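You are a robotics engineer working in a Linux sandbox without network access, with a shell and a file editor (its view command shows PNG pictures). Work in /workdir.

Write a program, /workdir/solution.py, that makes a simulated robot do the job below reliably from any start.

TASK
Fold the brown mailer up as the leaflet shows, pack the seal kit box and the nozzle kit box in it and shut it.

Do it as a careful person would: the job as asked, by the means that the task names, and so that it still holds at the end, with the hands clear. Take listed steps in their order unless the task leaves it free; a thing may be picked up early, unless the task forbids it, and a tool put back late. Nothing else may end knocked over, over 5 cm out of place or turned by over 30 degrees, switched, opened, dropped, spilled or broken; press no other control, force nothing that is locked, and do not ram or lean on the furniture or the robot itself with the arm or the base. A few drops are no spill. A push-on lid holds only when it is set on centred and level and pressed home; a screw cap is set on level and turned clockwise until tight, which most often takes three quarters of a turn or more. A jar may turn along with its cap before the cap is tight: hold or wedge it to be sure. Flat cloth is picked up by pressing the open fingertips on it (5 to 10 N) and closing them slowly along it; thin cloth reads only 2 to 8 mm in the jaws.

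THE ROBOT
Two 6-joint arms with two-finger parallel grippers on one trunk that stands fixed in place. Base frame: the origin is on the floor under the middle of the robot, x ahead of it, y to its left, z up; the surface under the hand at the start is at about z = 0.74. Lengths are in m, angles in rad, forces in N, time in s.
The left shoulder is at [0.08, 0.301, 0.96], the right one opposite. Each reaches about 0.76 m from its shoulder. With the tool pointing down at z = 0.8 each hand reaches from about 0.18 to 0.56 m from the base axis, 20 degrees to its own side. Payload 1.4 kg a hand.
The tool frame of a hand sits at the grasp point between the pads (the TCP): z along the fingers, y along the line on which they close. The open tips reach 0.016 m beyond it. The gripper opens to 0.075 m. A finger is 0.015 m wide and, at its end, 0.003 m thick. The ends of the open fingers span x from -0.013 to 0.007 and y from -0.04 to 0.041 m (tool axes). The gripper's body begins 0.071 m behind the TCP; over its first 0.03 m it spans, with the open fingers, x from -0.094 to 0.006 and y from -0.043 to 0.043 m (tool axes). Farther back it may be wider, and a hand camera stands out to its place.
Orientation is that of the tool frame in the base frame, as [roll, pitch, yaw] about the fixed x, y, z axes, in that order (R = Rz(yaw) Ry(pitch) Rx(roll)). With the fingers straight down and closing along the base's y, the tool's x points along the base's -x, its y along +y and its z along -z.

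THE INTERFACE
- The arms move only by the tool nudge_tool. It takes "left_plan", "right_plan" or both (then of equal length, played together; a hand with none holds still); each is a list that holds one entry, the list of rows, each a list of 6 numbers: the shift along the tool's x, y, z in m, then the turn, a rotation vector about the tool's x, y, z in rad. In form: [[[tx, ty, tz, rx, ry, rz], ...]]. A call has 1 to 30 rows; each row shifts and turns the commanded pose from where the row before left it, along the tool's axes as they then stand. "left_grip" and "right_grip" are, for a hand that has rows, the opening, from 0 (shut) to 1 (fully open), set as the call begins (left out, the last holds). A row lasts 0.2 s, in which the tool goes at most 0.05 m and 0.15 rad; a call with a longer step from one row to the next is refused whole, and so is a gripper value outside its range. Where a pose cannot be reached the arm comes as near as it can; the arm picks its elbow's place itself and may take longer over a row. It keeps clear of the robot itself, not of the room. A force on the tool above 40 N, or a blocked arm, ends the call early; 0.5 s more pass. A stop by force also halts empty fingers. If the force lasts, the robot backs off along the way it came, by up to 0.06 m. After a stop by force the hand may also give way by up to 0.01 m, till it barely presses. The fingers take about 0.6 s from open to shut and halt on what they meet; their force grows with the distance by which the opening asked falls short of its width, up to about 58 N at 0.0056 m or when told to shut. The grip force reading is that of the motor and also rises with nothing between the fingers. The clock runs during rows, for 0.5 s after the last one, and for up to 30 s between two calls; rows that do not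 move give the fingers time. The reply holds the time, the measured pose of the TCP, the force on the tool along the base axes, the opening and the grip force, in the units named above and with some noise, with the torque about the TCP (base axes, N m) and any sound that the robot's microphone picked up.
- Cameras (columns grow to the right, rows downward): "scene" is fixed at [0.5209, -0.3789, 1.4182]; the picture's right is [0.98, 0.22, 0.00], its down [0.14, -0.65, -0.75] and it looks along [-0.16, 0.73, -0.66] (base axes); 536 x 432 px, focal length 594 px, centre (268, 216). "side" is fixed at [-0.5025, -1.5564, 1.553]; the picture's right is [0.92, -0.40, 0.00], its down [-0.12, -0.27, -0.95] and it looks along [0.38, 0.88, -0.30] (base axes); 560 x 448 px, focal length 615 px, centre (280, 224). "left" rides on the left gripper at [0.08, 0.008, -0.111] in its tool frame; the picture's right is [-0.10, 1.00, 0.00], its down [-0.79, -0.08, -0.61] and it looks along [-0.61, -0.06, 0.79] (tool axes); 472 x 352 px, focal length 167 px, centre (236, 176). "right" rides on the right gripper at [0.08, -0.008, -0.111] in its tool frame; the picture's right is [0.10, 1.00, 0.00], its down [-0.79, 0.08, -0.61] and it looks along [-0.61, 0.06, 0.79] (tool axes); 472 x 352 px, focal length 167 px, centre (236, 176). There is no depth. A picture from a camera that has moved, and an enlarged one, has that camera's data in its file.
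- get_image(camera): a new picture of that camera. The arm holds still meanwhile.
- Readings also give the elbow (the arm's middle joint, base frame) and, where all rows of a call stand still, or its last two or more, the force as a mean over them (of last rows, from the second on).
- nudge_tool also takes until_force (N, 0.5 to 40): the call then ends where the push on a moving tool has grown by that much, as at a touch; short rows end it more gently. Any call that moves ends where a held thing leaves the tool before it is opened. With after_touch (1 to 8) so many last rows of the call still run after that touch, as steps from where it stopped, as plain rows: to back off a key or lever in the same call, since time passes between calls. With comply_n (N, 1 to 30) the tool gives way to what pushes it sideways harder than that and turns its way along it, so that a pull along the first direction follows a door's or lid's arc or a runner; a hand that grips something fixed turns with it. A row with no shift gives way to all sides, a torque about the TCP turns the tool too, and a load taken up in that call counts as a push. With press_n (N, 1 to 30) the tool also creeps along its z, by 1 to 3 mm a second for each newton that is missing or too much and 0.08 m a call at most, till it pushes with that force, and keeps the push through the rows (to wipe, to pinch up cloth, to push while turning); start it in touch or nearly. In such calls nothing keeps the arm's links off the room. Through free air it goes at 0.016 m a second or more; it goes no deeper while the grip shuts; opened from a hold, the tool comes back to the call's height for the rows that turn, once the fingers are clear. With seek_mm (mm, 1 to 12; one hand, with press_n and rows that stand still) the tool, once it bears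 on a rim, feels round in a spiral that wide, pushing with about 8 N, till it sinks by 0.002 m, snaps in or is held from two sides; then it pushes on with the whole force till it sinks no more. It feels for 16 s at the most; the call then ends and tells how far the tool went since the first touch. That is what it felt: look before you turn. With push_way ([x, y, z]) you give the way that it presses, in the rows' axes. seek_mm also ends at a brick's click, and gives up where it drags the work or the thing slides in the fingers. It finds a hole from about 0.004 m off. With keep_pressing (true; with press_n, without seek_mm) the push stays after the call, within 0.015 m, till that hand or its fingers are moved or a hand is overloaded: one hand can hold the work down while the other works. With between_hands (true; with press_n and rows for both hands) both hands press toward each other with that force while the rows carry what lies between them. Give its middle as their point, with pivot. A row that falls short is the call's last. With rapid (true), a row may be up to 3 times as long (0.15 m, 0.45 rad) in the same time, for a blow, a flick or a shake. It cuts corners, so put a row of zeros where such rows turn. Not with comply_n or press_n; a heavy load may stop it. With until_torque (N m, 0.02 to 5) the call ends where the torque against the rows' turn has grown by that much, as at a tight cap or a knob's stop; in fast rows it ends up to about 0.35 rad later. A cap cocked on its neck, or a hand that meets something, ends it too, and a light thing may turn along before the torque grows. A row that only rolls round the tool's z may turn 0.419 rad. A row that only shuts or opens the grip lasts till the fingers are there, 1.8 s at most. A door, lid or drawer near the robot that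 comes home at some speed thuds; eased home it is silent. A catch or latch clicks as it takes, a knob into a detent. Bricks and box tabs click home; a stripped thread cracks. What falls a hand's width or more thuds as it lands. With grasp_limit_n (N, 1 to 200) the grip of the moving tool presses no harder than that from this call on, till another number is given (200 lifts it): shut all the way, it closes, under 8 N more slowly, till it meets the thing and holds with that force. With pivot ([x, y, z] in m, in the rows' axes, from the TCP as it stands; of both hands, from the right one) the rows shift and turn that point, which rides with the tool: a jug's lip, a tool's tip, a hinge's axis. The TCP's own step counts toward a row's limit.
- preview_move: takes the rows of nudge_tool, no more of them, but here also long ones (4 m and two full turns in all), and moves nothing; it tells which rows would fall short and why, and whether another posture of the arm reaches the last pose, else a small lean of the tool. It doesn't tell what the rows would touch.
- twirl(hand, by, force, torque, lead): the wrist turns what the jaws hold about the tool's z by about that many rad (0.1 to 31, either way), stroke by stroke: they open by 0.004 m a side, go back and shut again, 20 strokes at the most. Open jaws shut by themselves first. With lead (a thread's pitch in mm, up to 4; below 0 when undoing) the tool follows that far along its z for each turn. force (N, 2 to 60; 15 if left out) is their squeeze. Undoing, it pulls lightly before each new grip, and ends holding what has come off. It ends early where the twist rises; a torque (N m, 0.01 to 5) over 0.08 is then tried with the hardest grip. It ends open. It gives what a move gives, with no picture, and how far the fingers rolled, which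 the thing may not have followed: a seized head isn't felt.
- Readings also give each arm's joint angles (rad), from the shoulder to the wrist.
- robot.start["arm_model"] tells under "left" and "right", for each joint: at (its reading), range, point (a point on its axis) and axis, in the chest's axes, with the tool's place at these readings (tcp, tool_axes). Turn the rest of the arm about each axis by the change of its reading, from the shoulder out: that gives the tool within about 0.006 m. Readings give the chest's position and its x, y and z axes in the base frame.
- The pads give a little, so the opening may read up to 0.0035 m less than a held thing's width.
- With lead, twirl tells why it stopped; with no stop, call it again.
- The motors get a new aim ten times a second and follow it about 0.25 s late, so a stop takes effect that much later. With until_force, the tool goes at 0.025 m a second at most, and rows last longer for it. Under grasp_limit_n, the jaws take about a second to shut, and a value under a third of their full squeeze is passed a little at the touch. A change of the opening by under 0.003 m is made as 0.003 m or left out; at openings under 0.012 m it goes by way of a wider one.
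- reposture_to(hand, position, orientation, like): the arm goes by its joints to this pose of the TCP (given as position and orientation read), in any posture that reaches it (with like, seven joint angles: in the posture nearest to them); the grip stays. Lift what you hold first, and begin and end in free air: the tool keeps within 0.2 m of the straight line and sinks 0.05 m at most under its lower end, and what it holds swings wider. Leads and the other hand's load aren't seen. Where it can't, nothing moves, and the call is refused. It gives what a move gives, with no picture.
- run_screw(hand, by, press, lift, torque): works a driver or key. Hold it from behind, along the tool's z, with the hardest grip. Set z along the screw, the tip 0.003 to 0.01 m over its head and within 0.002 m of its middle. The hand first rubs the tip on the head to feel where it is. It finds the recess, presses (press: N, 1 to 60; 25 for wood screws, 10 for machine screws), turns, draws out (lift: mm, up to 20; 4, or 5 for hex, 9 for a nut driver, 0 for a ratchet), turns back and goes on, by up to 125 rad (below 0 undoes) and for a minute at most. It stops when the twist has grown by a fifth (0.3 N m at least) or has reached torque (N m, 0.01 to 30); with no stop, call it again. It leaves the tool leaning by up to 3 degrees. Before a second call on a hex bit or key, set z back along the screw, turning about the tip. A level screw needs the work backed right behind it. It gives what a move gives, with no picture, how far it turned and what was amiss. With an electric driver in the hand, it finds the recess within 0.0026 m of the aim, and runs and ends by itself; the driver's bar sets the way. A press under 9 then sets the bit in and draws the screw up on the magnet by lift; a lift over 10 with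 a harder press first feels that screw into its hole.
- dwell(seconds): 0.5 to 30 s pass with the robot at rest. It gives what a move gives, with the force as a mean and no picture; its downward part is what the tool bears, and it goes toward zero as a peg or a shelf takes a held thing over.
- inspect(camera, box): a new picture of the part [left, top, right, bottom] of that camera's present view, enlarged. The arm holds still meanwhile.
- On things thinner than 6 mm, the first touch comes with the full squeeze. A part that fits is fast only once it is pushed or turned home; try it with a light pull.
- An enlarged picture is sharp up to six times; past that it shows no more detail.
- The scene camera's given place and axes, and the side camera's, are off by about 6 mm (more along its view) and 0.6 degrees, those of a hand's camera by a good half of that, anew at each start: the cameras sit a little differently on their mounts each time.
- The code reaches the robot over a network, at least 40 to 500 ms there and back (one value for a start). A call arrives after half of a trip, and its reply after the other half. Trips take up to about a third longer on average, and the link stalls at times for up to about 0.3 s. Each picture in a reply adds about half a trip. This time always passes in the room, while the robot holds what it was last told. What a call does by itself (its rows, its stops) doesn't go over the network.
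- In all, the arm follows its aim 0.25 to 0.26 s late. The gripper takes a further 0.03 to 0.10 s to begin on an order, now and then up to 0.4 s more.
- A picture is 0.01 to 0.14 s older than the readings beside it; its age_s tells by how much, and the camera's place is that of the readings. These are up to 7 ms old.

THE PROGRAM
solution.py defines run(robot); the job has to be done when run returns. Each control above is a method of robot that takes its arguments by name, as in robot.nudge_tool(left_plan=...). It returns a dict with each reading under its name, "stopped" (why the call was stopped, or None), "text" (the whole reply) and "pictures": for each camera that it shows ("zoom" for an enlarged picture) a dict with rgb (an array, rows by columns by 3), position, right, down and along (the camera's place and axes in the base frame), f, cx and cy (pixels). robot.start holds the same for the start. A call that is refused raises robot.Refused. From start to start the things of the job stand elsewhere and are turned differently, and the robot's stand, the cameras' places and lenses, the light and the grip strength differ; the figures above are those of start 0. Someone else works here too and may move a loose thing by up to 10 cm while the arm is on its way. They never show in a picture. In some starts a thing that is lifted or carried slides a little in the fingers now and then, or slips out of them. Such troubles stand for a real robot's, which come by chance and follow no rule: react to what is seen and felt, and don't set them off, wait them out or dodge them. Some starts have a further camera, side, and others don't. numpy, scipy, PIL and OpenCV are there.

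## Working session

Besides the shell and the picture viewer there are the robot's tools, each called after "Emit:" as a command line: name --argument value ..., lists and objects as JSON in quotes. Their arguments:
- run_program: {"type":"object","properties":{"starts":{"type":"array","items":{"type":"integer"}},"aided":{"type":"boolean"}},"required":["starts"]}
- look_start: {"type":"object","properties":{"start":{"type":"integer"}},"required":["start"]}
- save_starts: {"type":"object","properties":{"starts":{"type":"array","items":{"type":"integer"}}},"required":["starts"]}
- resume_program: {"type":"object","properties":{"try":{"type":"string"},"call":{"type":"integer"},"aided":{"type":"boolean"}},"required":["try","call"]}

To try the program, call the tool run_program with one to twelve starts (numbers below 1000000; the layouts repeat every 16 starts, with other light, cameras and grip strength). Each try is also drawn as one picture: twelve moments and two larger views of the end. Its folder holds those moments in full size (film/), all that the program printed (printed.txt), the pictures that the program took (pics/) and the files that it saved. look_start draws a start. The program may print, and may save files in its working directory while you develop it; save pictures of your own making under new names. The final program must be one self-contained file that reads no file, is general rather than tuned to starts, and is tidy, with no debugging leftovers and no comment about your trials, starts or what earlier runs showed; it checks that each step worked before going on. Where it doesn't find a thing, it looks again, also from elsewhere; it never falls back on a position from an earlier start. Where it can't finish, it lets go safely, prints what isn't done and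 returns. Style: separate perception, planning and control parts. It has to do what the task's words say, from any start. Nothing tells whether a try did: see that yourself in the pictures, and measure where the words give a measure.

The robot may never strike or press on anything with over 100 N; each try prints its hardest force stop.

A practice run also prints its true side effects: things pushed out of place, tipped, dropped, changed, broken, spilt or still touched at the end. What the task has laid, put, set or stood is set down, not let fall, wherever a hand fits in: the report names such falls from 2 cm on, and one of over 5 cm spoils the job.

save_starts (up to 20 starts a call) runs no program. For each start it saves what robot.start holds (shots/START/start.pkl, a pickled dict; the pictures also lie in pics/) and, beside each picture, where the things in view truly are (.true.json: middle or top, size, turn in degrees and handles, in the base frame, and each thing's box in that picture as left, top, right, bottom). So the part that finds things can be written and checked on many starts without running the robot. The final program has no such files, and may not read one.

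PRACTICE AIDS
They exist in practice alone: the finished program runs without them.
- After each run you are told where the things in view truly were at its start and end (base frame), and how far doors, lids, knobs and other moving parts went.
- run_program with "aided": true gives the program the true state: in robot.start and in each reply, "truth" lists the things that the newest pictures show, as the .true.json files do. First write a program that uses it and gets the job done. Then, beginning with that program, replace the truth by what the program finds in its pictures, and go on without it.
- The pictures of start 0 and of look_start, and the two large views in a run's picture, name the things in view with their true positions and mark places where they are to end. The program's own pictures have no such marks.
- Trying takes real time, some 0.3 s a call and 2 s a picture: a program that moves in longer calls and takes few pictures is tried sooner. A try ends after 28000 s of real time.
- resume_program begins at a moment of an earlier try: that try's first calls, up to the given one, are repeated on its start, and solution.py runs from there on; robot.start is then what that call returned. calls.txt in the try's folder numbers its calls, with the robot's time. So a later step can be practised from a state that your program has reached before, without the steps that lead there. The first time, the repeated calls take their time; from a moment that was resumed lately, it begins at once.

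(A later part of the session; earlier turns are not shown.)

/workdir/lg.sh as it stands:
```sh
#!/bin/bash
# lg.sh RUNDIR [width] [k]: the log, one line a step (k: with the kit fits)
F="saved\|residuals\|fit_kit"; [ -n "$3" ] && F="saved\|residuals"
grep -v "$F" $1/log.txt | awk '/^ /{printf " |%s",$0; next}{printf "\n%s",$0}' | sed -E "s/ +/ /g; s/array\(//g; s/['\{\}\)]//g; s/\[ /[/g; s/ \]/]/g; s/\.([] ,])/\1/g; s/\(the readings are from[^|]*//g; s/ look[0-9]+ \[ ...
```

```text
truly, at the start (base frame, m): brown mailer middle [0.284, -0.12, 0.741], turned -137.0 degrees; seal kit box middle [0.557, -0.045, 0.75], turned 123.0 degrees; brown mailer inside top [0.286, -0.123, 0.743], turned -137.0 degrees; nozzle kit box middle [0.236, -0.332, 0.75], turned -7.0 degrees; brown mailer right lid wing middle [0.324, -0.309, 0.741], turned to 0.0 degrees (shut 90.0, open 0.0); brown mailer right back ear middle [0.262, -0.254, 0.741], turned to 0.0 degrees (shut 90.0, open 0.0); inlet valve middle [0.189, -0.448, 0.753], turned -110.0 degrees; inlet valve middle [0.231, -0.49, 0.753], turned -85.0 degrees; brown mailer lid middle [0.397, -0.24, 0.741], turned to -0.0 degrees (shut 90.0, open 0.0); inlet valve middle [0.146, -0.405, 0.753], turned -135.0 degrees; brown mailer tuck flap middle [0.45, -0.296, 0.741], turned to -0.0 degrees (shut 90.0, open 0.0); brown mailer back wall middle [0.341, -0.181, 0.741], turned to -0.0 degrees (shut 90.0, open 0.0); port cap middle [0.105, -0.35, 0.751], turned -135.0 degrees; brown mailer right wall top middle [0.171, -0.227, 0.741], turned to -0.0 degrees (shut 90.0, open 0.0); brown mailer right outer wall middle [0.196, -0.203, 0.741], turned to -0.0 degrees (shut 90.0, open 0.0); brown mailer right inner wall middle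 [0.146, -0.25, 0.741], turned to -0.0 degrees (shut 90.0, open 0.0)
truly, at the end (base frame, m): brown mailer middle [0.284, -0.12, 0.741], turned -137.0 degrees; seal kit box middle [0.557, -0.045, 0.75], turned 123.0 degrees; brown mailer inside top [0.286, -0.123, 0.743], turned -137.0 degrees; nozzle kit box middle [0.236, -0.332, 0.75], turned -7.0 degrees; inlet valve middle [0.231, -0.49, 0.753], turned -85.0 degrees; inlet valve middle [0.189, -0.448, 0.753], turned -110.0 degrees; inlet valve middle [0.146, -0.405, 0.753], turned -135.0 degrees; leaflet middle [0.305, -0.698, 0.873], turned -135.0 degrees; port cap middle [0.105, -0.35, 0.751], turned -135.0 degrees; port cap middle [0.062, -0.394, 0.751], turned -135.0 degrees; brown mailer left front ear middle [0.306, 0.013, 0.741], turned to -0.0 degrees (shut 90.0, open 0.0); brown mailer right lid wing middle [0.324, -0.309, 0.741], turned to 0.0 degrees (shut 90.0, open 0.0); brown mailer left inner wall middle [0.421, 0.009, 0.741], turned to -0.0 degrees (shut 90.0, open 0.0); brown mailer left wall top middle [0.396, -0.014, 0.741], turned to -0.0 degrees (shut 90.0, open 0.0); brown mailer right back ear middle [0.262, -0.254, 0.741], turned to 0.0 degrees (shut 90.0, open 0.0); brown mailer left outer wall middle [0.371, -0.038, 0.741], turned to -0.0 degrees (shut 90.0, open 0.0)
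truly, parts that move: brown mailer right lid wing turns from 90 (shut) to 0 (open) degrees: 0 at the start, 0 to 0 on the way, 0 at the end; brown mailer right back ear turns from 90 (shut) to 0 (open) degrees: 0 at the start, 0 to 0 on the way, 0 at the end; brown mailer lid turns from 90 (shut) to 0 (open) degrees: -0 at the start, -0 to -0 on the way, -0 at the end; brown mailer tuck flap turns from 90 (shut) to 0 (open) degrees: -0 at the start, -0 to -0 on the way, -0 at the end; brown mailer back wall turns from 90 (shut) to 0 (open) degrees: -0 at the start, -0 to -0 on the way, -0 at the end; brown mailer right wall top turns from 90 (shut) to 0 (open) degrees: -0 at the start, -0 to -0 on the way, -0 at the end; brown mailer right outer wall turns from 90 (shut) to 0 (open) degrees: -0 at the start, -0 to -0 on the way, -0 at the end; brown mailer right inner wall turns from 90 (shut) to 0 (open) degrees: -0 at the start, -0 to -0 on the way, -0 at the end
raising the front flap: there is no room for it
raising the front flap: there is no room for it
raising the front flap: there is no room for it
raising the front flap: there is no room for it
raising the front flap: there is no room for it
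raising the front flap: there is no room for it
raising the front flap: there is no room for it
raising the front flap: there is no room for it
raising the front flap: there is no room for it
raising the front flap: there is no room for it
raising the front flap: there is no room for it
raising the front flap: there is no room for it

start 82: the program ran to its end; ended at 1809 s after 838 calls; force stops 0; side effects: none; picture: runs/093_start82/film.png
truly, at the start (base frame, m): brown mailer middle [0.31, 0.203, 0.741], turned -176.0 degrees; seal kit box middle [0.425, 0.413, 0.75], turned 139.0 degrees; brown mailer inside top [0.31, 0.199, 0.743], turned -176.0 degrees; nozzle kit box middle [0.364, -0.089, 0.75], turned 3.0 degrees; brown mailer right lid wing middle [0.222, 0.032, 0.741], turned to 0.0 degrees (shut 90.0, open 0.0); brown mailer lid middle [0.322, 0.039, 0.741], turned to -0.0 degrees (shut 90.0, open 0.0); brown mailer right back ear middle [0.208, 0.114, 0.741], turned to 0.0 degrees (shut 90.0, open 0.0); brown mailer back wall middle [0.316, 0.12, 0.741], turned to -0.0 degrees (shut 90.0, open 0.0); brown mailer tuck flap middle [0.327, -0.038, 0.741], turned to -0.0 degrees (shut 90.0, open 0.0); brown mailer front wall middle [0.303, 0.286, 0.741], turned to 0.0 degrees (shut 90.0, open 0.0); brown mailer right front ear middle [0.196, 0.276, 0.741], turned to -0.0 degrees (shut 90.0, open 0.0); brown mailer left lid wing middle [0.422, 0.047, 0.741], turned to 0.0 degrees (shut 90.0, open 0.0); brown mailer right outer wall middle [0.19, 0.194, 0.741], turned to -0.0 degrees (shut 90.0, open 0.0); brown mailer left back ear middle [0.423, 0.13, 0.741], turned to 0.0 degrees (shut 90.0, open 0.0); brown mailer left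 front ear middle [0.411, 0.292, 0.741], turned to -0.0 degrees (shut 90.0, open 0.0); port cap middle [0.322, -0.173, 0.751], turned -90.0 degrees
truly, at the end (base frame, m): brown mailer middle [0.468, 0.325, 0.741], turned -89.0 degrees; seal kit box middle [0.456, 0.311, 0.753], turned 87.0 degrees; brown mailer inside top [0.472, 0.325, 0.743], turned -89.0 degrees; nozzle kit box middle [0.455, 0.315, 0.773], turned -94.0 degrees; port cap middle [0.322, -0.359, 0.751], turned -90.0 degrees; port cap middle [0.322, -0.421, 0.751], turned -90.0 degrees; port cap middle [0.322, -0.297, 0.751], turned -90.0 degrees; port cap middle [0.322, -0.483, 0.751], turned -90.0 degrees; port cap middle [0.322, -0.235, 0.751], turned -90.0 degrees; port cap middle [0.322, -0.173, 0.751], turned -90.0 degrees; outlet valve middle [0.39, -0.473, 0.753], turned -90.0 degrees; inlet valve middle [0.39, -0.183, 0.753], turned -90.0 degrees; outlet valve middle [0.45, -0.473, 0.753], turned -65.0 degrees; inlet valve middle [0.45, -0.183, 0.753], turned -65.0 degrees; outlet valve middle [0.51, -0.473, 0.753], turned -40.0 degrees; inlet valve middle [0.51, -0.183, 0.753], turned -40.0 degrees
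truly, parts that move: brown mailer right lid wing turns from 90 (shut) to 0 (open) degrees: 0 at the start, -11.1 to 159.2 on the way, 94.6 at the end; brown mailer lid turns from 90 (shut) to 0 (open) degrees: -0 at the start, -0.1 to 87.9 on the way, 54.5 at the end; brown mailer right back ear turns from 90 (shut) to 0 (open) degrees: 0 at the start, -20.2 to 154.4 on the way, 89.5 at the end; brown mailer back wall turns from 90 (shut) to 0 (open) degrees: -0 at the start, -0.1 to 145 on the way, 90.9 at the end; brown mailer tuck flap turns from 90 (shut) to 0 (open) degrees: -0 at the start, -43.9 to 140.2 on the way, 8.4 at the end; brown mailer front wall turns from 90 (shut) to 0 (open) degrees: 0 at the start, 0 to 147 on the way, 89.5 at the end; brown mailer right front ear turns from 90 (shut) to 0 (open) degrees: -0 at the start, -24.6 to 154 on the way, 89.4 at the end; brown mailer left lid wing turns from 90 (shut) to 0 (open) degrees: 0 at the start, 0 to 163.5 on the way, 97.1 at the end
raising the tuck flap: the tuck flap did not come up

start 83: the program ran to its end; ended at 1590 s after 800 calls; force stops 0; side effects: none; picture: runs/093_start83/film.png
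truly, at the start (base frame, m): brown mailer middle [0.388, -0.091, 0.741], turned -163.0 degrees; seal kit box middle [0.685, 0.045, 0.75], turned 174.0 degrees; brown mailer inside top [0.389, -0.095, 0.743], turned -163.0 degrees; nozzle kit box middle [0.235, -0.327, 0.75], turned 177.0 degrees; brown mailer right back ear middle [0.31, -0.201, 0.741], turned to 0.0 degrees (shut 90.0, open 0.0); brown mailer right lid wing middle [0.342, -0.277, 0.741], turned to 0.0 degrees (shut 90.0, open 0.0); brown mailer back wall middle [0.413, -0.17, 0.741], turned to -0.0 degrees (shut 90.0, open 0.0); brown mailer lid middle [0.437, -0.248, 0.741], turned to -0.0 degrees (shut 90.0, open 0.0); brown mailer right outer wall middle [0.274, -0.126, 0.741], turned to -0.0 degrees (shut 90.0, open 0.0); brown mailer right wall top middle [0.24, -0.137, 0.741], turned to -0.0 degrees (shut 90.0, open 0.0); brown mailer right inner wall middle [0.208, -0.147, 0.741], turned to -0.0 degrees (shut 90.0, open 0.0); brown mailer tuck flap middle [0.46, -0.322, 0.741], turned to -0.0 degrees (shut 90.0, open 0.0); brown mailer right front ear middle [0.261, -0.045, 0.741], turned to -0.0 degrees (shut 90.0, open 0.0); brown mailer left lid wing middle [0.533, -0.218, 0.741], turned to 0.0 degrees (shut 90.0, open 0.0); brown mailer left back ear middle [0.515, -0.137, 0.741], turned to 0.0 degrees (shut 90.0, open 0.0); inlet valve middle [0.146, -0.405, 0.753], turned -135.0 degrees
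truly, at the end (base frame, m): brown mailer middle [0.337, -0.061, 0.741], turned -78.0 degrees; seal kit box middle [0.333, -0.063, 0.753], turned 102.0 degrees; brown mailer inside top [0.341, -0.061, 0.743], turned -78.0 degrees; nozzle kit box middle [0.334, -0.059, 0.773], turned -79.0 degrees; inlet valve middle [0.231, -0.49, 0.753], turned -85.0 degrees; inlet valve middle [0.189, -0.448, 0.753], turned -110.0 degrees; inlet valve middle [0.146, -0.405, 0.753], turned -135.0 degrees; leaflet middle [0.305, -0.698, 0.873], turned -135.0 degrees; brown mailer left back ear middle [0.347, 0.028, 0.771], turned to 89.5 degrees (shut 90.0, open 0.0); brown mailer left outer wall middle [0.319, 0.025, 0.773], turned to 89.6 degrees (shut 90.0, open 0.0); brown mailer left wall top middle [0.32, 0.022, 0.804], turned to 91.4 degrees (shut 90.0, open 0.0); brown mailer left inner wall middle [0.321, 0.018, 0.774], turned to 88.0 degrees (shut 90.0, open 0.0); brown mailer left front ear middle [0.291, 0.016, 0.772], turned to 89.4 degrees (shut 90.0, open 0.0); brown mailer left lid wing middle [0.323, 0.013, 0.779], turned to 93.4 degrees (shut 90.0, open 0.0); outlet valve middle [0.026, -0.695, 0.753], turned -85.0 degrees; brown mailer right front ear middle [0.326, -0.151, 0.772], turned to 89.4 degrees (shut 90.0, open 0.0)
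truly, parts that move: brown mailer right back ear turns from 90 (shut) to 0 (open) degrees: 0 at the start, -19.3 to 155 on the way, 89.4 at the end; brown mailer right lid wing turns from 90 (shut) to 0 (open) degrees: 0 at the start, 0 to 164 on the way, 97.5 at the end; brown mailer back wall turns from 90 (shut) to 0 (open) degrees: -0 at the start, -0.1 to 145.1 on the way, 91.2 at the end; brown mailer lid turns from 90 (shut) to 0 (open) degrees: -0 at the start, -1.7 to 91.5 on the way, 91.5 at the end; brown mailer right outer wall turns from 90 (shut) to 0 (open) degrees: -0 at the start, -0.1 to 90.5 on the way, 89.6 at the end; brown mailer right wall top turns from 90 (shut) to 0 (open) degrees: -0 at the start, -0.1 to 99.3 on the way, 86.6 at the end; brown mailer right inner wall turns from 90 (shut) to 0 (open) degrees: -0 at the start, -0.1 to 112.5 on the way, 92.7 at the end; brown mailer tuck flap turns from 90 (shut) to 0 (open) degrees: -0 at the start, -34.6 to 134.9 on the way, 88.1 at the end
raising the tuck flap: the tuck flap did not come up
raising the tuck flap: the tuck flap did not come up

start 84: the program ran to its end; ended at 726 s after 236 calls; force stops 0; side effects: none; picture: runs/093_start84/film.png
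truly, at the start (base frame, m): brown mailer middle [0.352, 0.315, 0.741], turned -125.0 degrees; seal kit box middle [0.584, 0.561, 0.75], turned 178.0 degrees; brown mailer inside top [0.355, 0.312, 0.743], turned -125.0 degrees; nozzle kit box middle [0.484, 0.04, 0.75], turned -52.0 degrees; port cap middle [0.372, -0.321, 0.751], turned -90.0 degrees; port cap middle [0.372, -0.383, 0.751], turned -90.0 degrees; port cap middle [0.372, -0.259, 0.751], turned -90.0 degrees; outlet valve middle [0.44, -0.373, 0.753], turned -90.0 degrees; port cap middle [0.372, -0.197, 0.751], turned -90.0 degrees; outlet valve middle [0.5, -0.373, 0.753], turned -65.0 degrees; port cap middle [0.372, -0.135, 0.751], turned -90.0 degrees; outlet valve middle [0.56, -0.373, 0.753], turned -40.0 degrees; brown mailer left front ear middle [0.346, 0.449, 0.741], turned to -0.0 degrees (shut 90.0, open 0.0); port cap middle [0.372, -0.073, 0.751], turned -90.0 degrees; brown mailer front wall middle [0.284, 0.362, 0.741], turned to 0.0 degrees (shut 90.0, open 0.0); inlet valve middle [0.44, -0.083, 0.753], turned -90.0 degrees
truly, at the end (base frame, m): brown mailer middle [0.283, 0.319, 0.742], turned -101.0 degrees; seal kit box middle [0.584, 0.561, 0.75], turned 178.0 degrees; brown mailer inside top [0.287, 0.319, 0.743], turned -101.0 degrees; nozzle kit box middle [0.484, 0.04, 0.75], turned -52.0 degrees; port cap middle [0.372, -0.073, 0.751], turned -90.0 degrees; inlet valve middle [0.44, -0.083, 0.753], turned -90.0 degrees; port cap middle [0.372, -0.135, 0.751], turned -90.0 degrees; inlet valve middle [0.5, -0.083, 0.753], turned -65.0 degrees; port cap middle [0.372, -0.197, 0.751], turned -90.0 degrees; inlet valve middle [0.56, -0.083, 0.753], turned -40.0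 degrees; brown mailer left inner wall middle [0.32, 0.505, 0.742], turned to -0.0 degrees (shut 90.0, open 0.0); port cap middle [0.372, -0.259, 0.751], turned -90.0 degrees; brown mailer left front ear middle [0.244, 0.437, 0.77], turned to 0.1 degrees (shut 90.0, open 0.0); brown mailer left wall top middle [0.313, 0.471, 0.742], turned to -0.0 degrees (shut 90.0, open 0.0); brown mailer left outer wall middle [0.306, 0.437, 0.742], turned to 0.0 degrees (shut 90.0, open 0.0); brown mailer right inner wall middle [0.247, 0.134, 0.742], turned to -0.0 degrees (shut 90.0, open 0.0)
truly, parts that move: brown mailer left front ear turns from 90 (shut) to 0 (open) degrees: -0 at the start, -10.3 to 0.1 on the way, 0.1 at the end; brown mailer front wall turns from 90 (shut) to 0 (open) degrees: 0 at the start, 0 to 141.5 on the way, 70.2 at the end; brown mailer right lid wing turns from 90 (shut) to 0 (open) degrees: 0 at the start, 0 to 0.5 on the way, 0.5 at the end; brown mailer right back ear turns from 90 (shut) to 0 (open) degrees: 0 at the start, 0 to 0.4 on the way, 0.4 at the end; brown mailer right inner wall turns from 90 (shut) to 0 (open) degrees: -0 at the start, -0 to -0 on the way, -0 at the end; brown mailer left outer wall turns from 90 (shut) to 0 (open) degrees: -0 at the start, -0 to 0.9 on the way, 0 at the end; brown mailer back wall turns from 90 (shut) to 0 (open) degrees: -0 at the start, -0.1 to 0.1 on the way, 0 at the end; brown mailer left back ear turns from 90 (shut) to 0 (open) degrees: 0 at the start, 0 to 0.8 on the way, 0.8 at the end
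raising the front flap: the front flap did not come up
raising the tuck flap: no arm can move the mailer
raising the tuck flap: the tuck flap did not come up
raising the back wall: no arm can move the mailer
raising the back wall: no arm can move the mailer
raising the back wall: no arm can move the mailer
raising the back wall: no arm can move the mailer
raising the back wall: no arm can move the mailer
raising the back wall: no arm can move the mailer
raising the back wall: no arm can move the mailer
raising the back wall: no arm can move the mailer
raising the back wall: no arm can move the mailer
raising the back wall: no arm can move the mailer
raising the back wall: no arm can move the mailer
raising the back wall: no arm can move the mailer

start 85: the program ran to its end; ended at 1479 s after 781 calls; force stops 0; side effects: none; picture: runs/093_start85/film.png
truly, at the start (base frame, m): brown mailer middle [0.436, -0.169, 0.741], turned -129.0 degrees; seal kit box middle [0.695, -0.013, 0.75], turned 29.0 degrees; brown mailer inside top [0.439, -0.172, 0.743], turned -129.0 degrees; nozzle kit box middle [0.397, -0.498, 0.75], turned -132.0 degrees; brown mailer right inner wall middle [0.318, -0.317, 0.741], turned to -0.0 degrees (shut 90.0, open 0.0); brown mailer right wall top middle [0.339, -0.29, 0.741], turned to -0.0 degrees (shut 90.0, open 0.0); brown mailer right outer wall middle [0.361, -0.263, 0.741], turned to -0.0 degrees (shut 90.0, open 0.0); port cap middle [0.211, -0.456, 0.751], turned -135.0 degrees; brown mailer right back ear middle [0.433, -0.304, 0.741], turned to 0.0 degrees (shut 90.0, open 0.0); brown mailer right front ear middle [0.305, -0.202, 0.741], turned to -0.0 degrees (shut 90.0, open 0.0); inlet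 valve middle [0.252, -0.511, 0.753], turned -135.0 degrees; port cap middle [0.168, -0.5, 0.751], turned -135.0 degrees; inlet valve middle [0.295, -0.554, 0.753], turned -110.0 degrees; brown mailer right lid wing middle [0.502, -0.35, 0.741], turned to 0.0 degrees (shut 90.0, open 0.0); inlet valve middle [0.337, -0.596, 0.753], turned -85.0 degrees; brown mailer back wall middle [0.501, -0.221, 0.741], turned to -0.0 degrees (shut 90.0, open 0.0)
truly, at the end (base frame, m): brown mailer middle [0.414, -0.241, 0.741], turned -160.0 degrees; seal kit box middle [0.41, -0.237, 0.753], turned 20.0 degrees; brown mailer inside top [0.416, -0.245, 0.743], turned -160.0 degrees; nozzle kit box middle [0.429, -0.592, 0.75], turned -132.0 degrees; inlet valve middle [0.337, -0.596, 0.753], turned -85.0 degrees; inlet valve middle [0.295, -0.554, 0.753], turned -110.0 degrees; leaflet middle [0.411, -0.804, 0.873], turned -135.0 degrees; inlet valve middle [0.252, -0.511, 0.753], turned -135.0 degrees; brown mailer right lid wing middle [0.337, -0.322, 0.854], turned to 0.2 degrees (shut 90.0, open 0.0); port cap middle [0.211, -0.456, 0.751], turned -135.0 degrees; brown mailer tuck flap middle [0.43, -0.285, 0.932], turned to 0.7 degrees (shut 90.0, open 0.0); port cap middle [0.168, -0.5, 0.751], turned -135.0 degrees; brown mailer lid middle [0.431, -0.288, 0.854], turned to 3.3 degrees (shut 90.0, open 0.0); port cap middle [0.124, -0.544, 0.751], turned -135.0 degrees; brown mailer right back ear middle [0.344, -0.297, 0.772], turned to 89.4 degrees (shut 90.0, open 0.0); brown mailer back wall middle [0.432, -0.29, 0.773], turned to 89.0 degrees (shut 90.0, open 0.0)
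truly, parts that move: brown mailer right inner wall turns from 90 (shut) to 0 (open) degrees: -0 at the start, -0 to 110.1 on the way, 91.3 at the end; brown mailer right wall top turns from 90 (shut) to 0 (open) degrees: -0 at the start, -0 to 99 on the way, 88.1 at the end; brown mailer right outer wall turns from 90 (shut) to 0 (open) degrees: -0 at the start, -0.1 to 90.4 on the way, 89.6 at the end; brown mailer right back ear turns from 90 (shut) to 0 (open) degrees: 0 at the start, -23.3 to 154.2 on the way, 89.4 at the end; brown mailer right front ear turns from 90 (shut) to 0 (open) degrees: -0 at the start, -23.4 to 164.4 on the way, 89.4 at the end; brown mailer right lid wing turns from 90 (shut) to 0 (open) degrees: 0 at the start, 0 to 0.3 on the way, 0.2 at the end; brown mailer back wall turns from 90 (shut) to 0 (open) degrees: -0 at the start, -0.1 to 146.2 on the way, 89 at the end; brown mailer front wall turns from 90 (shut) to 0 (open) degrees: 0 at the start, 0 to 146.5 on the way, 89.4 at the end
raising the front flap: the front flap did not come up
raising the tuck flap: the tuck flap did not come up
packing the nozzle kit box: the nozzle kit box has been moved
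packing the nozzle kit box: there is no room for it
packing the nozzle kit box: there is no room for it
packing the nozzle kit box: there is no room for it
packing the nozzle kit box: there is no room for it
packing the nozzle kit box: there is no room for it
packing the nozzle kit box: there is no room for it
packing the nozzle kit box: there is no room for it
packing the nozzle kit box: there is no room for it
packing the nozzle kit box: there is no room for it
packing the nozzle kit box: there is no room for it
packing the nozzle kit box: there is no room for it

start 86: the program ran to its end; ended at 3301 s after 1551 calls; force stops 0; side effects: none; picture: runs/093_start86/film.png
truly, at the start (base frame, m): brown mailer middle [0.46, -0.192, 0.741], turned -107.0 degrees; seal kit box middle [0.728, -0.09, 0.75], turned 170.0 degrees; brown mailer inside top [0.464, -0.193, 0.743], turned -107.0 degrees; nozzle kit box middle [0.366, -0.459, 0.75], turned 64.0 degrees; brown mailer left front ear middle [0.413, -0.066, 0.741], turned to -0.0 degrees (shut 90.0, open 0.0); port cap middle [0.212, -0.456, 0.751], turned -135.0 degrees; brown mailer front wall middle [0.381, -0.168, 0.741], turned to 0.0 degrees (shut 90.0, open 0.0); brown mailer right front ear middle [0.351, -0.272, 0.741], turned to -0.0 degrees (shut 90.0, open 0.0); brown mailer right inner wall middle [0.406, -0.373, 0.741], turned to -0.0 degrees (shut 90.0, open 0.0); brown mailer right wall top middle [0.416, -0.34, 0.741], turned to -0.0 degrees (shut 90.0, open 0.0); inlet valve middle [0.253, -0.511, 0.753], turned -135.0 degrees; brown mailer right outer wall middle [0.426, -0.307, 0.741], turned to -0.0 degrees (shut 90.0, open 0.0); brown mailer left outer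 wall middle [0.495, -0.077, 0.741], turned to -0.0 degrees (shut 90.0, open 0.0); brown mailer left wall top middle [0.505, -0.044, 0.741], turned to -0.0 degrees (shut 90.0, open 0.0); brown mailer left inner wall middle [0.514, -0.011, 0.741], turned to -0.0 degrees (shut 90.0, open 0.0); port cap middle [0.168, -0.5, 0.751], turned -135.0 degrees
truly, at the end (base frame, m): brown mailer middle [0.524, -0.029, 0.741], turned -42.0 degrees; seal kit box middle [0.518, -0.046, 0.753], turned -38.0 degrees; brown mailer inside top [0.527, -0.026, 0.743], turned -42.0 degrees; nozzle kit box middle [0.514, -0.047, 0.773], turned 142.0 degrees; inlet valve middle [0.295, -0.554, 0.753], turned -110.0 degrees; inlet valve middle [0.253, -0.511, 0.753], turned -135.0 degrees; inlet valve middle [0.338, -0.596, 0.753], turned -85.0 degrees; port cap middle [0.212, -0.456, 0.751], turned -135.0 degrees; port cap middle [0.168, -0.5, 0.751], turned -135.0 degrees; brown mailer left back ear middle [0.479, 0.049, 0.771], turned to 89.5 degrees (shut 90.0, open 0.0); brown mailer left outer wall middle [0.458, 0.03, 0.773], turned to 89.6 degrees (shut 90.0, open 0.0); brown mailer left wall top middle [0.46, 0.028, 0.805], turned to 83.0 degrees (shut 90.0, open 0.0); brown mailer left inner wall middle [0.463, 0.025, 0.775], turned to 96.3 degrees (shut 90.0, open 0.0); brown mailer left lid wing middle [0.466, 0.018, 0.814], turned to 96.7 degrees (shut 90.0, open 0.0); brown mailer left front ear middle [0.442, 0.006, 0.771], turned to 89.5 degrees (shut 90.0, open 0.0); leaflet middle [0.766, -0.425, 0.873], turned -133.0 degrees
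truly, parts that move: brown mailer left front ear turns from 90 (shut) to 0 (open) degrees: -0 at the start, -24.7 to 155.4 on the way, 89.5 at the end; brown mailer front wall turns from 90 (shut) to 0 (open) degrees: 0 at the start, 0 to 146.9 on the way, 90.7 at the end; brown mailer right front ear turns from 90 (shut) to 0 (open) degrees: -0 at the start, -24.7 to 166.3 on the way, 89.5 at the end; brown mailer right inner wall turns from 90 (shut) to 0 (open) degrees: -0 at the start, -0 to 112.2 on the way, 91.6 at the end; brown mailer right wall top turns from 90 (shut) to 0 (open) degrees: -0 at the start, -0 to 99.5 on the way, 87.7 at the end; brown mailer right outer wall turns from 90 (shut) to 0 (open) degrees: -0 at the start, -0 to 90.4 on the way, 89.6 at the end; brown mailer left outer wall turns from 90 (shut) to 0 (open) degrees: -0 at the start, -0.1 to 91.4 on the way, 89.6 at the end; brown mailer left wall top turns from 90 (shut) to 0 (open) degrees: -0 at the start, -0.1 to 92.2 on the way, 83 at the end
raising the tuck flap: the tuck flap did not come up
rolling in the left side wall: the wall is not in the right hand
rolling in the left side wall: the wall is not in the right hand
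moving the mailer: the front wall is not in the right hand
moving the mailer: the front wall is not in the right hand
moving the mailer: the mailer has been moved

start 89: the program ran to its end; ended at 1632 s after 831 calls; force stops 1, the hardest at 40 N; side effects: none; picture: runs/093_start89/film.png
truly, at the start (base frame, m): brown mailer middle [0.389, -0.088, 0.741], turned -99.0 degrees; seal kit box middle [0.572, 0.161, 0.75], turned -174.0 degrees; brown mailer inside top [0.393, -0.089, 0.743], turned -99.0 degrees; nozzle kit box middle [0.255, -0.316, 0.75], turned -52.0 degrees; brown mailer right wall top middle [0.365, -0.241, 0.741], turned to -0.0 degrees (shut 90.0, open 0.0); brown mailer right outer wall middle [0.371, -0.207, 0.741], turned to -0.0 degrees (shut 90.0, open 0.0); brown mailer right front ear middle [0.292, -0.182, 0.741], turned to -0.0 degrees (shut 90.0, open 0.0); brown mailer right inner wall middle [0.36, -0.275, 0.741], turned to -0.0 degrees (shut 90.0, open 0.0); brown mailer right back ear middle [0.453, -0.207, 0.741], turned to 0.0 degrees (shut 90.0, open 0.0); brown mailer front wall middle [0.308, -0.075, 0.741], turned to 0.0 degrees (shut 90.0, open 0.0); brown mailer back wall middle [0.471, -0.101, 0.741], turned to -0.0 degrees (shut 90.0, open 0.0); inlet valve middle [0.182, -0.37, 0.753], turned -135.0 degrees; inlet valve middle [0.224, -0.412, 0.753], turned -110.0 degrees; brown mailer right lid wing middle [0.536, -0.213, 0.741], turned to 0.0 degrees (shut 90.0, open 0.0); inlet valve middle [0.267, -0.455, 0.753], turned -85.0 degrees; brown mailer left front ear middle [0.325, 0.031, 0.741], turned to -0.0 degrees (shut 90.0, open 0.0)
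truly, at the end (base frame, m): brown mailer middle [0.343, -0.087, 0.741], turned -71.0 degrees; seal kit box middle [0.336, -0.086, 0.753], turned 108.0 degrees; brown mailer inside top [0.347, -0.085, 0.743], turned -71.0 degrees; nozzle kit box middle [0.339, -0.094, 0.773], turned -72.0 degrees; inlet valve middle [0.267, -0.455, 0.753], turned -85.0 degrees; inlet valve middle [0.224, -0.412, 0.753], turned -110.0 degrees; inlet valve middle [0.182, -0.37, 0.753], turned -135.0 degrees; leaflet middle [0.34, -0.662, 0.873], turned -135.0 degrees; outlet valve middle [0.062, -0.66, 0.753], turned -85.0 degrees; brown mailer right front ear middle [0.343, -0.177, 0.772], turned to 89.4 degrees (shut 90.0, open 0.0); brown mailer right wall top middle [0.371, -0.167, 0.805], turned to 90.4 degrees (shut 90.0, open 0.0); brown mailer left back ear middle [0.343, 0.003, 0.771], turned to 89.5 degrees (shut 90.0, open 0.0); brown mailer right outer wall middle [0.372, -0.17, 0.773], turned to 89.6 degrees (shut 90.0, open 0.0); brown mailer right inner wall middle [0.37, -0.164, 0.774], turned to 88.9 degrees (shut 90.0, open 0.0); brown mailer left outer wall middle [0.315, -0.003, 0.773], turned to 89.6 degrees (shut 90.0, open 0.0); brown mailer right lid wing middle [0.369, -0.158, 0.779], turned to 93.8 degrees (shut 90.0, open 0.0)
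truly, parts that move: brown mailer right wall top turns from 90 (shut) to 0 (open) degrees: -0 at the start, -0.1 to 99.4 on the way, 90.4 at the end; brown mailer right outer wall turns from 90 (shut) to 0 (open) degrees: -0 at the start, -0.1 to 90.4 on the way, 89.6 at the end; brown mailer right front ear turns from 90 (shut) to 0 (open) degrees: -0 at the start, -26.3 to 156.7 on the way, 89.4 at the end; brown mailer right inner wall turns from 90 (shut) to 0 (open) degrees: -0 at the start, -0.2 to 102 on the way, 88.9 at the end; brown mailer right back ear turns from 90 (shut) to 0 (open) degrees: 0 at the start, -22.9 to 151.3 on the way, 89.4 at the end; brown mailer front wall turns from 90 (shut) to 0 (open) degrees: 0 at the start, 0 to 147.5 on the way, 89.2 at the end; brown mailer back wall turns from 90 (shut) to 0 (open) degrees: -0 at the start, -0.1 to 146.1 on the way, 91.2 at the end; brown mailer right lid wing turns from 90 (shut) to 0 (open) degrees: 0 at the start, -0.1 to 157.4 on the way, 93.8 at the end
raising the front flap: a move ended early: stopped in row 21 (right hand): the force on the tool passed its limit at 40 N (the readings are from after the stop); the commanded pose is now the measured one
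raising the tuck flap: the tuck flap did not come up

start 93: the program ran to its end; ended at 1540 s after 774 calls; force stops 0; side effects: none; picture: runs/093_start93/film.png
truly, at the start (base frame, m): brown mailer middle [0.456, -0.078, 0.741], turned -127.0 degrees; seal kit box middle [0.73, -0.025, 0.75], turned -105.0 degrees; brown mailer inside top [0.459, -0.08, 0.743], turned -127.0 degrees; nozzle kit box middle [0.389, -0.31, 0.75], turned 76.0 degrees; brown mailer right inner wall middle [0.343, -0.229, 0.741], turned to -0.0 degrees (shut 90.0, open 0.0); brown mailer right wall top middle [0.364, -0.202, 0.741], turned to -0.0 degrees (shut 90.0, open 0.0); brown mailer right outer wall middle [0.384, -0.174, 0.741], turned to -0.0 degrees (shut 90.0, open 0.0); brown mailer right front ear middle [0.327, -0.115, 0.741], turned to -0.0 degrees (shut 90.0, open 0.0); brown mailer right back ear middle [0.457, -0.213, 0.741], turned to 0.0 degrees (shut 90.0, open 0.0); port cap middle [0.211, -0.315, 0.751], turned -135.0 degrees; inlet valve middle [0.252, -0.37, 0.753], turned -135.0 degrees; inlet valve middle [0.295, -0.412, 0.753], turned -110.0 degrees; port cap middle [0.168, -0.359, 0.751], turned -135.0 degrees; brown mailer front wall middle [0.39, -0.028, 0.741], turned to 0.0 degrees (shut 90.0, open 0.0); brown mailer right lid wing middle [0.528, -0.256, 0.741], turned to 0.0 degrees (shut 90.0, open 0.0); brown mailer back wall middle [0.523, -0.128, 0.741], turned to -0.0 degrees (shut 90.0, open 0.0)
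truly, at the end (base frame, m): brown mailer middle [0.396, -0.049, 0.741], turned -118.0 degrees; seal kit box middle [0.393, -0.047, 0.753], turned -118.0 degrees; brown mailer inside top [0.4, -0.051, 0.743], turned -118.0 degrees; nozzle kit box middle [0.393, -0.048, 0.773], turned -118.0 degrees; inlet valve middle [0.295, -0.412, 0.753], turned -110.0 degrees; inlet valve middle [0.252, -0.37, 0.753], turned -135.0 degrees; inlet valve middle [0.337, -0.455, 0.753], turned -85.0 degrees; port cap middle [0.168, -0.359, 0.751], turned -135.0 degrees; port cap middle [0.211, -0.315, 0.751], turned -135.0 degrees; leaflet middle [0.411, -0.662, 0.873], turned -135.0 degrees; outlet valve middle [0.09, -0.617, 0.753], turned -110.0 degrees; outlet valve middle [0.132, -0.66, 0.753], turned -85.0 degrees; brown mailer right back ear middle [0.381, -0.137, 0.771], turned to 89.5 degrees (shut 90.0, open 0.0); brown mailer right outer wall middle [0.355, -0.127, 0.773], turned to 89.6 degrees (shut 90.0, open 0.0); brown mailer right wall top middle [0.356, -0.124, 0.804], turned to 93.2 degrees (shut 90.0, open 0.0); brown mailer right inner wall middle [0.358, -0.121, 0.773], turned to 86.1 degrees (shut 90.0, open 0.0)
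truly, parts that move: brown mailer right inner wall turns from 90 (shut) to 0 (open) degrees: -0 at the start, -0.1 to 109.5 on the way, 86.1 at the end; brown mailer right wall top turns from 90 (shut) to 0 (open) degrees: -0 at the start, -0.1 to 98.7 on the way, 93.2 at the end; brown mailer right outer wall turns from 90 (shut) to 0 (open) degrees: -0 at the start, -0 to 90.4 on the way, 89.6 at the end; brown mailer right front ear turns from 90 (shut) to 0 (open) degrees: -0 at the start, -23.9 to 161.7 on the way, 89.4 at the end; brown mailer right back ear turns from 90 (shut) to 0 (open) degrees: 0 at the start, -21.5 to 152.8 on the way, 89.5 at the end; brown mailer front wall turns from 90 (shut) to 0 (open) degrees: 0 at the start, 0 to 146.7 on the way, 89.2 at the end; brown mailer right lid wing turns from 90 (shut) to 0 (open) degrees: 0 at the start, 0 to 164.9 on the way, 98.4 at the end; brown mailer back wall turns from 90 (shut) to 0 (open) degrees: -0 at the start, -0.1 to 145.9 on the way, 91.2 at the end
raising the tuck flap: the tuck flap did not come up
raising the tuck flap: the tuck flap did not come up

start 95: the program ran to its end; ended at 1798 s after 804 calls; force stops 0; side effects: none; picture: runs/093_start95/film.png
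truly, at the start (base frame, m): brown mailer middle [0.471, -0.102, 0.741], turned -106.0 degrees; seal kit box middle [0.745, 0.119, 0.75], turned 130.0 degrees; brown mailer inside top [0.475, -0.103, 0.743], turned -106.0 degrees; nozzle kit box middle [0.462, -0.394, 0.75], turned 1.0 degrees; brown mailer right front ear middle [0.364, -0.184, 0.741], turned to -0.0 degrees (shut 90.0, open 0.0); port cap middle [0.247, -0.35, 0.751], turned -135.0 degrees; brown mailer right inner wall middle [0.42, -0.284, 0.741], turned to -0.0 degrees (shut 90.0, open 0.0); brown mailer right wall top middle [0.429, -0.251, 0.741], turned to -0.0 degrees (shut 90.0, open 0.0); brown mailer right outer wall middle [0.439, -0.218, 0.741], turned to -0.0 degrees (shut 90.0, open 0.0); inlet valve middle [0.288, -0.405, 0.753], turned -135.0 degrees; port cap middle [0.203, -0.394, 0.751], turned -135.0 degrees; inlet valve middle [0.33, -0.448, 0.753], turned -110.0 degrees; brown mailer front wall middle [0.392, -0.08, 0.741], turned to 0.0 degrees (shut 90.0, open 0.0); brown mailer right back ear middle [0.521, -0.228, 0.741], turned to 0.0 degrees (shut 90.0, open 0.0); port cap middle [0.159, -0.438, 0.751], turned -135.0 degrees; inlet valve middle [0.373, -0.49, 0.753], turned -85.0 degrees
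truly, at the end (base frame, m): brown mailer middle [0.329, -0.153, 0.741], turned -100.0 degrees; seal kit box middle [0.327, -0.152, 0.753], turned 80.0 degrees; brown mailer inside top [0.333, -0.154, 0.743], turned -100.0 degrees; nozzle kit box middle [0.328, -0.154, 0.773], turned 80.0 degrees; leaflet middle [0.446, -0.698, 0.873], turned -135.0 degrees; inlet valve middle [0.373, -0.49, 0.753], turned -85.0 degrees; inlet valve middle [0.33, -0.448, 0.753], turned -110.0 degrees; inlet valve middle [0.288, -0.405, 0.753], turned -135.0 degrees; outlet valve middle [0.168, -0.695, 0.753], turned -85.0 degrees; port cap middle [0.203, -0.394, 0.751], turned -135.0 degrees; outlet valve middle [0.125, -0.653, 0.753], turned -110.0 degrees; port cap middle [0.159, -0.438, 0.751], turned -135.0 degrees; port cap middle [0.247, -0.35, 0.751], turned -135.0 degrees; outlet valve middle [0.083, -0.61, 0.753], turned -135.0 degrees; port cap middle [0.071, -0.525, 0.751], turned -135.0 degrees; brown mailer left outer wall middle [0.344, -0.066, 0.773], turned to 89.6 degrees (shut 90.0, open 0.0)
truly, parts that move: brown mailer right front ear turns from 90 (shut) to 0 (open) degrees: -0 at the start, -25.7 to 159.1 on the way, 89.4 at the end; brown mailer right inner wall turns from 90 (shut) to 0 (open) degrees: -0 at the start, -0.1 to 106.8 on the way, 91.9 at the end; brown mailer right wall top turns from 90 (shut) to 0 (open) degrees: -0 at the start, -0.1 to 99.2 on the way, 87.4 at the end; brown mailer right outer wall turns from 90 (shut) to 0 (open) degrees: -0 at the start, -0.1 to 90.5 on the way, 89.6 at the end; brown mailer front wall turns from 90 (shut) to 0 (open) degrees: 0 at the start, 0 to 147.4 on the way, 89.2 at the end; brown mailer right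 back ear turns from 90 (shut) to 0 (open) degrees: 0 at the start, -23.3 to 157.3 on the way, 89.5 at the end; brown mailer right lid wing turns from 90 (shut) to 0 (open) degrees: 0 at the start, 0 to 157.8 on the way, 94.2 at the end; brown mailer left outer wall turns from 90 (shut) to 0 (open) degrees: -0 at the start, -0.1 to 90.5 on the way, 89.6 at the end
raising the front flap: the front flap did not come up
raising the tuck flap: the tuck flap did not come up
```

```bash
cd /workdir; ./lg.sh runs/093_start71 150 | cut -c1-150; grep -n "  !" runs/093_start71/log.txt | head
```

```text
blank [432.5 -82.5 -168] 0.91 [scene, right]
survey took 119.54 sim 137.9
moved [0.1 0 0]
frame [-6.3 13.8 1.7]
seal kit box error [1.2 0.3] -0.24
nozzle kit box error [0.2 0.6] 0.26 | places 18 18 tried 1 rough 0.14 best 0.22 raising the front flap
MOVE [430.4 -72.9 -165.2] [430.4 -72.9 -165.2]
STEP raising the front flap right 0.1 spot=40.0 flip=-1.0 pitch=0.0 lean=51.0 | [76] rest 0 w0 68.6 w 46.5 R err[0.5 6.7 -9.3] w46.5 
TROUBLE the front flap did not come up | [79] trouble R err[0.1 1.5 2.1] w74.9 dM=[-0.2 0.3 0.1] front=6 | @86 ag=0.99/855 dM=[-0.2 -0 0.1] front=6 
STEP raising the front flap right 0.4 spot=-40.0 flip=-1.0 pitch=15.0 lean=51.0 | [97] rest 6 w0 67.7 w 57.8 R err[2.1 -1.9 -4.8] w57.8 | [102] rest 1
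MOVE [431.5 -78 -165.3] [460 -160 -180]
STEP moving the mailer right 0.3 x=28.0 flip=1.0 pitch=-15.0 | [128] part R err[0.5 -5 2.4] w2.6 | [129] part R err[0.9 -4.5 2.8] w2.6 | [130] eased R
STEP raising the tuck flap right 0.1 spot=0.0 flip=1.0 pitch=0.0 lean=51.0 | ! 144 heard: thud, thud | settled right 45.13 9.9 | [151] rest 0 w0 70.3 
STEP raising the back wall right 4.0 x=0.0 flip=1.0 pitch=-30.0 lean=0.0 | [185] farthest L err[5 -2.2 -5.4] w0.0 R err[3 -3.2 8.1] w2.0 | @198 ag=0.9
STEP creasing the front wall left 1.1 spot=[60 -104] follow=0.0 | [213] held L err[0.5 1 -2.5] w0.0 R err[5.2 -3.2 -4] w0.0 | @224 ag=0.97/730 dM=[-0.
STEP creasing the back wall right 1.8 spot=[60 104] follow=0.0 | [238] held L err[4.5 -5.1 -4.8] w0.0 R err[4.3 -1.5 -1.4] w0.0 | @249 ag=0.97/772 dM=
MOVE [464.8 -137.2 -176.8] [420 -180 -100]
STEP moving the mailer right 0.1 x=28.0 flip=1.0 pitch=0.0 | [260] part R err[-1.8 0.2 3.1] w2.6 | [261] part R err[-4.5 -1.4 2.8] w2.6 | [262] eased 
STEP folding the left back ear left 1.9 spot=[-122 70] follow=0.2 | settled left 8.49 1.7 | [283] held L err[-0.4 1.3 0.2] w0.0 R err[-0.3 -7.1 -3.2] 
STEP folding the right back ear right 1.1 spot=[122 63] follow=0.2 | settled left 10.48 0.62 | ! 304 the right forearm leant on something, up to 5 N |
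STEP folding the right front ear right 0.7 spot=[122 -63] follow=0.0 | [328] held L err[-3.4 -4.1 -4.4] w0.0 R err[-0.9 -8.1 -1.8] w0.0 | @338 ag=0.95
STEP folding the left front ear left 0.5 spot=[-122 -63] follow=0.0 | [349] held L err[2.3 -6.3 1.5] w0.0 R err[0.1 -3 -2.5] w0.0 | @359 ag=0.95/852 d
STEP raising the left side wall right 0.9 x=-28.0 flip=1.0 pitch=-30.0 | [370] part R err[-2.2 -1.4 3.7] w2.6 | [371] part R err[-1.3 -0.3 1.9] w2.6 |
STEP raising the right side wall right 0.1 x=-28.0 flip=1.0 pitch=0.0 | [389] part R err[2.3 -0.6 0.1] w2.6 | [390] part R err[1.7 -1.2 3.1] w2.6 | [3
STEP standing the back wall upright right 0.2 x=119.0 flip=1.0 pitch=-45.0 | [406] upright R err[-0.2 -0.6 2.5] w2.0 | @414 ag=0.95/823 dM=[-0.6 1.2 0
STEP rolling in the left side wall left 3.1 y=-18.0 flip=-1.0 pitch=-20.0 steep=0.0 | [435] 55 lead [-1.5 -9] L err[2.1 2.1 10.1] w74.9 R err[1.2 -1.4
STEP locking the left side wall right 0.1 at=[2.6 2.3 0] | [488] pressed R err[-0.4 -4 -5] w0.0 | @496 ag=0.93/763 dM=[-0.4 0 0] lfe=90 lbe=90 lo=90 
STEP rolling in the right side wall right 4.1 y=-12.0 flip=1.0 pitch=-25.0 steep=0.0 | [517] 55 lead [-1.2 -4.9] L err[-1.9 -0.3 2.6] w2.6 R err[-3.5 
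STEP locking the right side wall right 0.2 at=[-2.6 -2.3 0] | [569] pressed R err[2.7 -8.7 -4.4] w0.0 | @576 ag=0.96/720 dM=[-0.1 -0.2 -0] front=90 rf
MOVE [428.4 -173.5 -99.9] [428.4 -173.5 -99.9]
STEP drawing the seal kit box nearer left 0.6 at=[0.9 -2.3 0] out=[0 0 0] kit=[558.9 124.9 740] | [584] pressed L err[-1.2 -3.8 -3.3] w0.0 dM=[-0 -0.5
MOVE [428.6 -173.5 -99.9] [340 -120 -50]
STEP moving the mailer right 0.1 x=28.0 flip=1.0 pitch=0.0 | [607] part R err[-3.9 3.3 2.3] w2.6 | [608] part R err[-4.3 2.8 2.6] w2.6 | [609] eased R
STEP packing the seal kit box left 1.6 | [629] grasped L err[-0.1 1.2 2.2] w47.5 | [633] over L err[0.2 -0.3 2.7] w47.5 | [636] placed L err[-5.5 1.4 
MOVE [343.3 -118.7 -50.5] [343.3 -118.7 -50.5]
STEP drawing the nozzle kit box nearer right 0.7 at=[0 -0 0] out=[0 0 0] kit=[240.6 -257.6 740] | [654] pressed R err[-4.3 -1.2 -1.1] w0.0 dM=[-0.7 -0
MOVE [343.3 -118.7 -50.7] [360 -120 -20]
STEP moving the mailer right 0.1 x=-28.0 flip=-1.0 pitch=0.0 | [677] part R err[-2.4 -0.7 2.6] w2.6 | [678] part R err[-2.3 -0.1 2.7] w2.6 | [679] eas
STEP packing the nozzle kit box right 0.6 | [699] grasped R err[0.7 0.3 2.4] w41.6 | [701] over R err[0.8 -0.1 2.6] w41.6 | [704] placed R err[3.8 -0.
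MOVE [357.3 -117.9 -20.2] [380 -140 -60]
STEP moving the mailer right 0.1 x=-28.0 flip=-1.0 pitch=0.0 | [722] part R err[-0.3 0.8 3.2] w2.6 | [723] part R err[-0.4 0.6 3.1] w2.6 | [724] eased
STEP folding the left wing left 0.6 spot=[-119 156] follow=0.0 | [746] held L err[-0 8.6 4.7] w0.0 R err[-0.1 0.7 2.9] w2.6 | @757 ag=0.90/685 dM=[0.1
STEP folding the right wing right 1.3 spot=[119 156] follow=0.0 | [770] held L err[-1.1 1.3 -1.4] w2.6 R err[-1.9 4.9 4.7] w0.0 | @781 ag=0.91/663 dM=
MOVE [379.9 -138.3 -59.5] [379.9 -138.3 -59.5]
STEP shutting the lid right 0.0 x=0.0 flip=-1.0 pitch=0.0 | [788] [-0 -6] lag [0.2 -2.7] R err[-0.7 -0.2 2.7] w41.9 | [789] [6 18] lag [-4.5 -3.1] R e
FINISHED
END rfe=89 rw=94 ro=90 rt=88 ri=91
took 2026.81

41:   ! 144 heard: thud, thud
89:   ! 304 the right forearm leant on something, up to 5 N
133:   ! 443 stopped in row 2 (left hand): the held thing left the tool; the commanded pose is now the measured one
134:   ! 445 stopped in row 2 (left hand): the held thing left the tool; the commanded pose is now the measured one
135:   ! 447 stopped in row 2 (left hand): the held thing left the tool; the commanded pose is now the measured one
142:   ! 463 heard: click
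162:   ! 526 stopped in row 2 (right hand): the held thing left the tool; the commanded pose is now the measured one
163:   ! 528 stopped in row 2 (right hand): the held thing left the tool; the commanded pose is now the measured one
164:   ! 529 stopped in row 1 (right hand): the held thing left the tool; the commanded pose is now the measured one
165:   ! 530 stopped in row 2 (right hand): the held thing left the tool; the commanded pose is now the measured one
```

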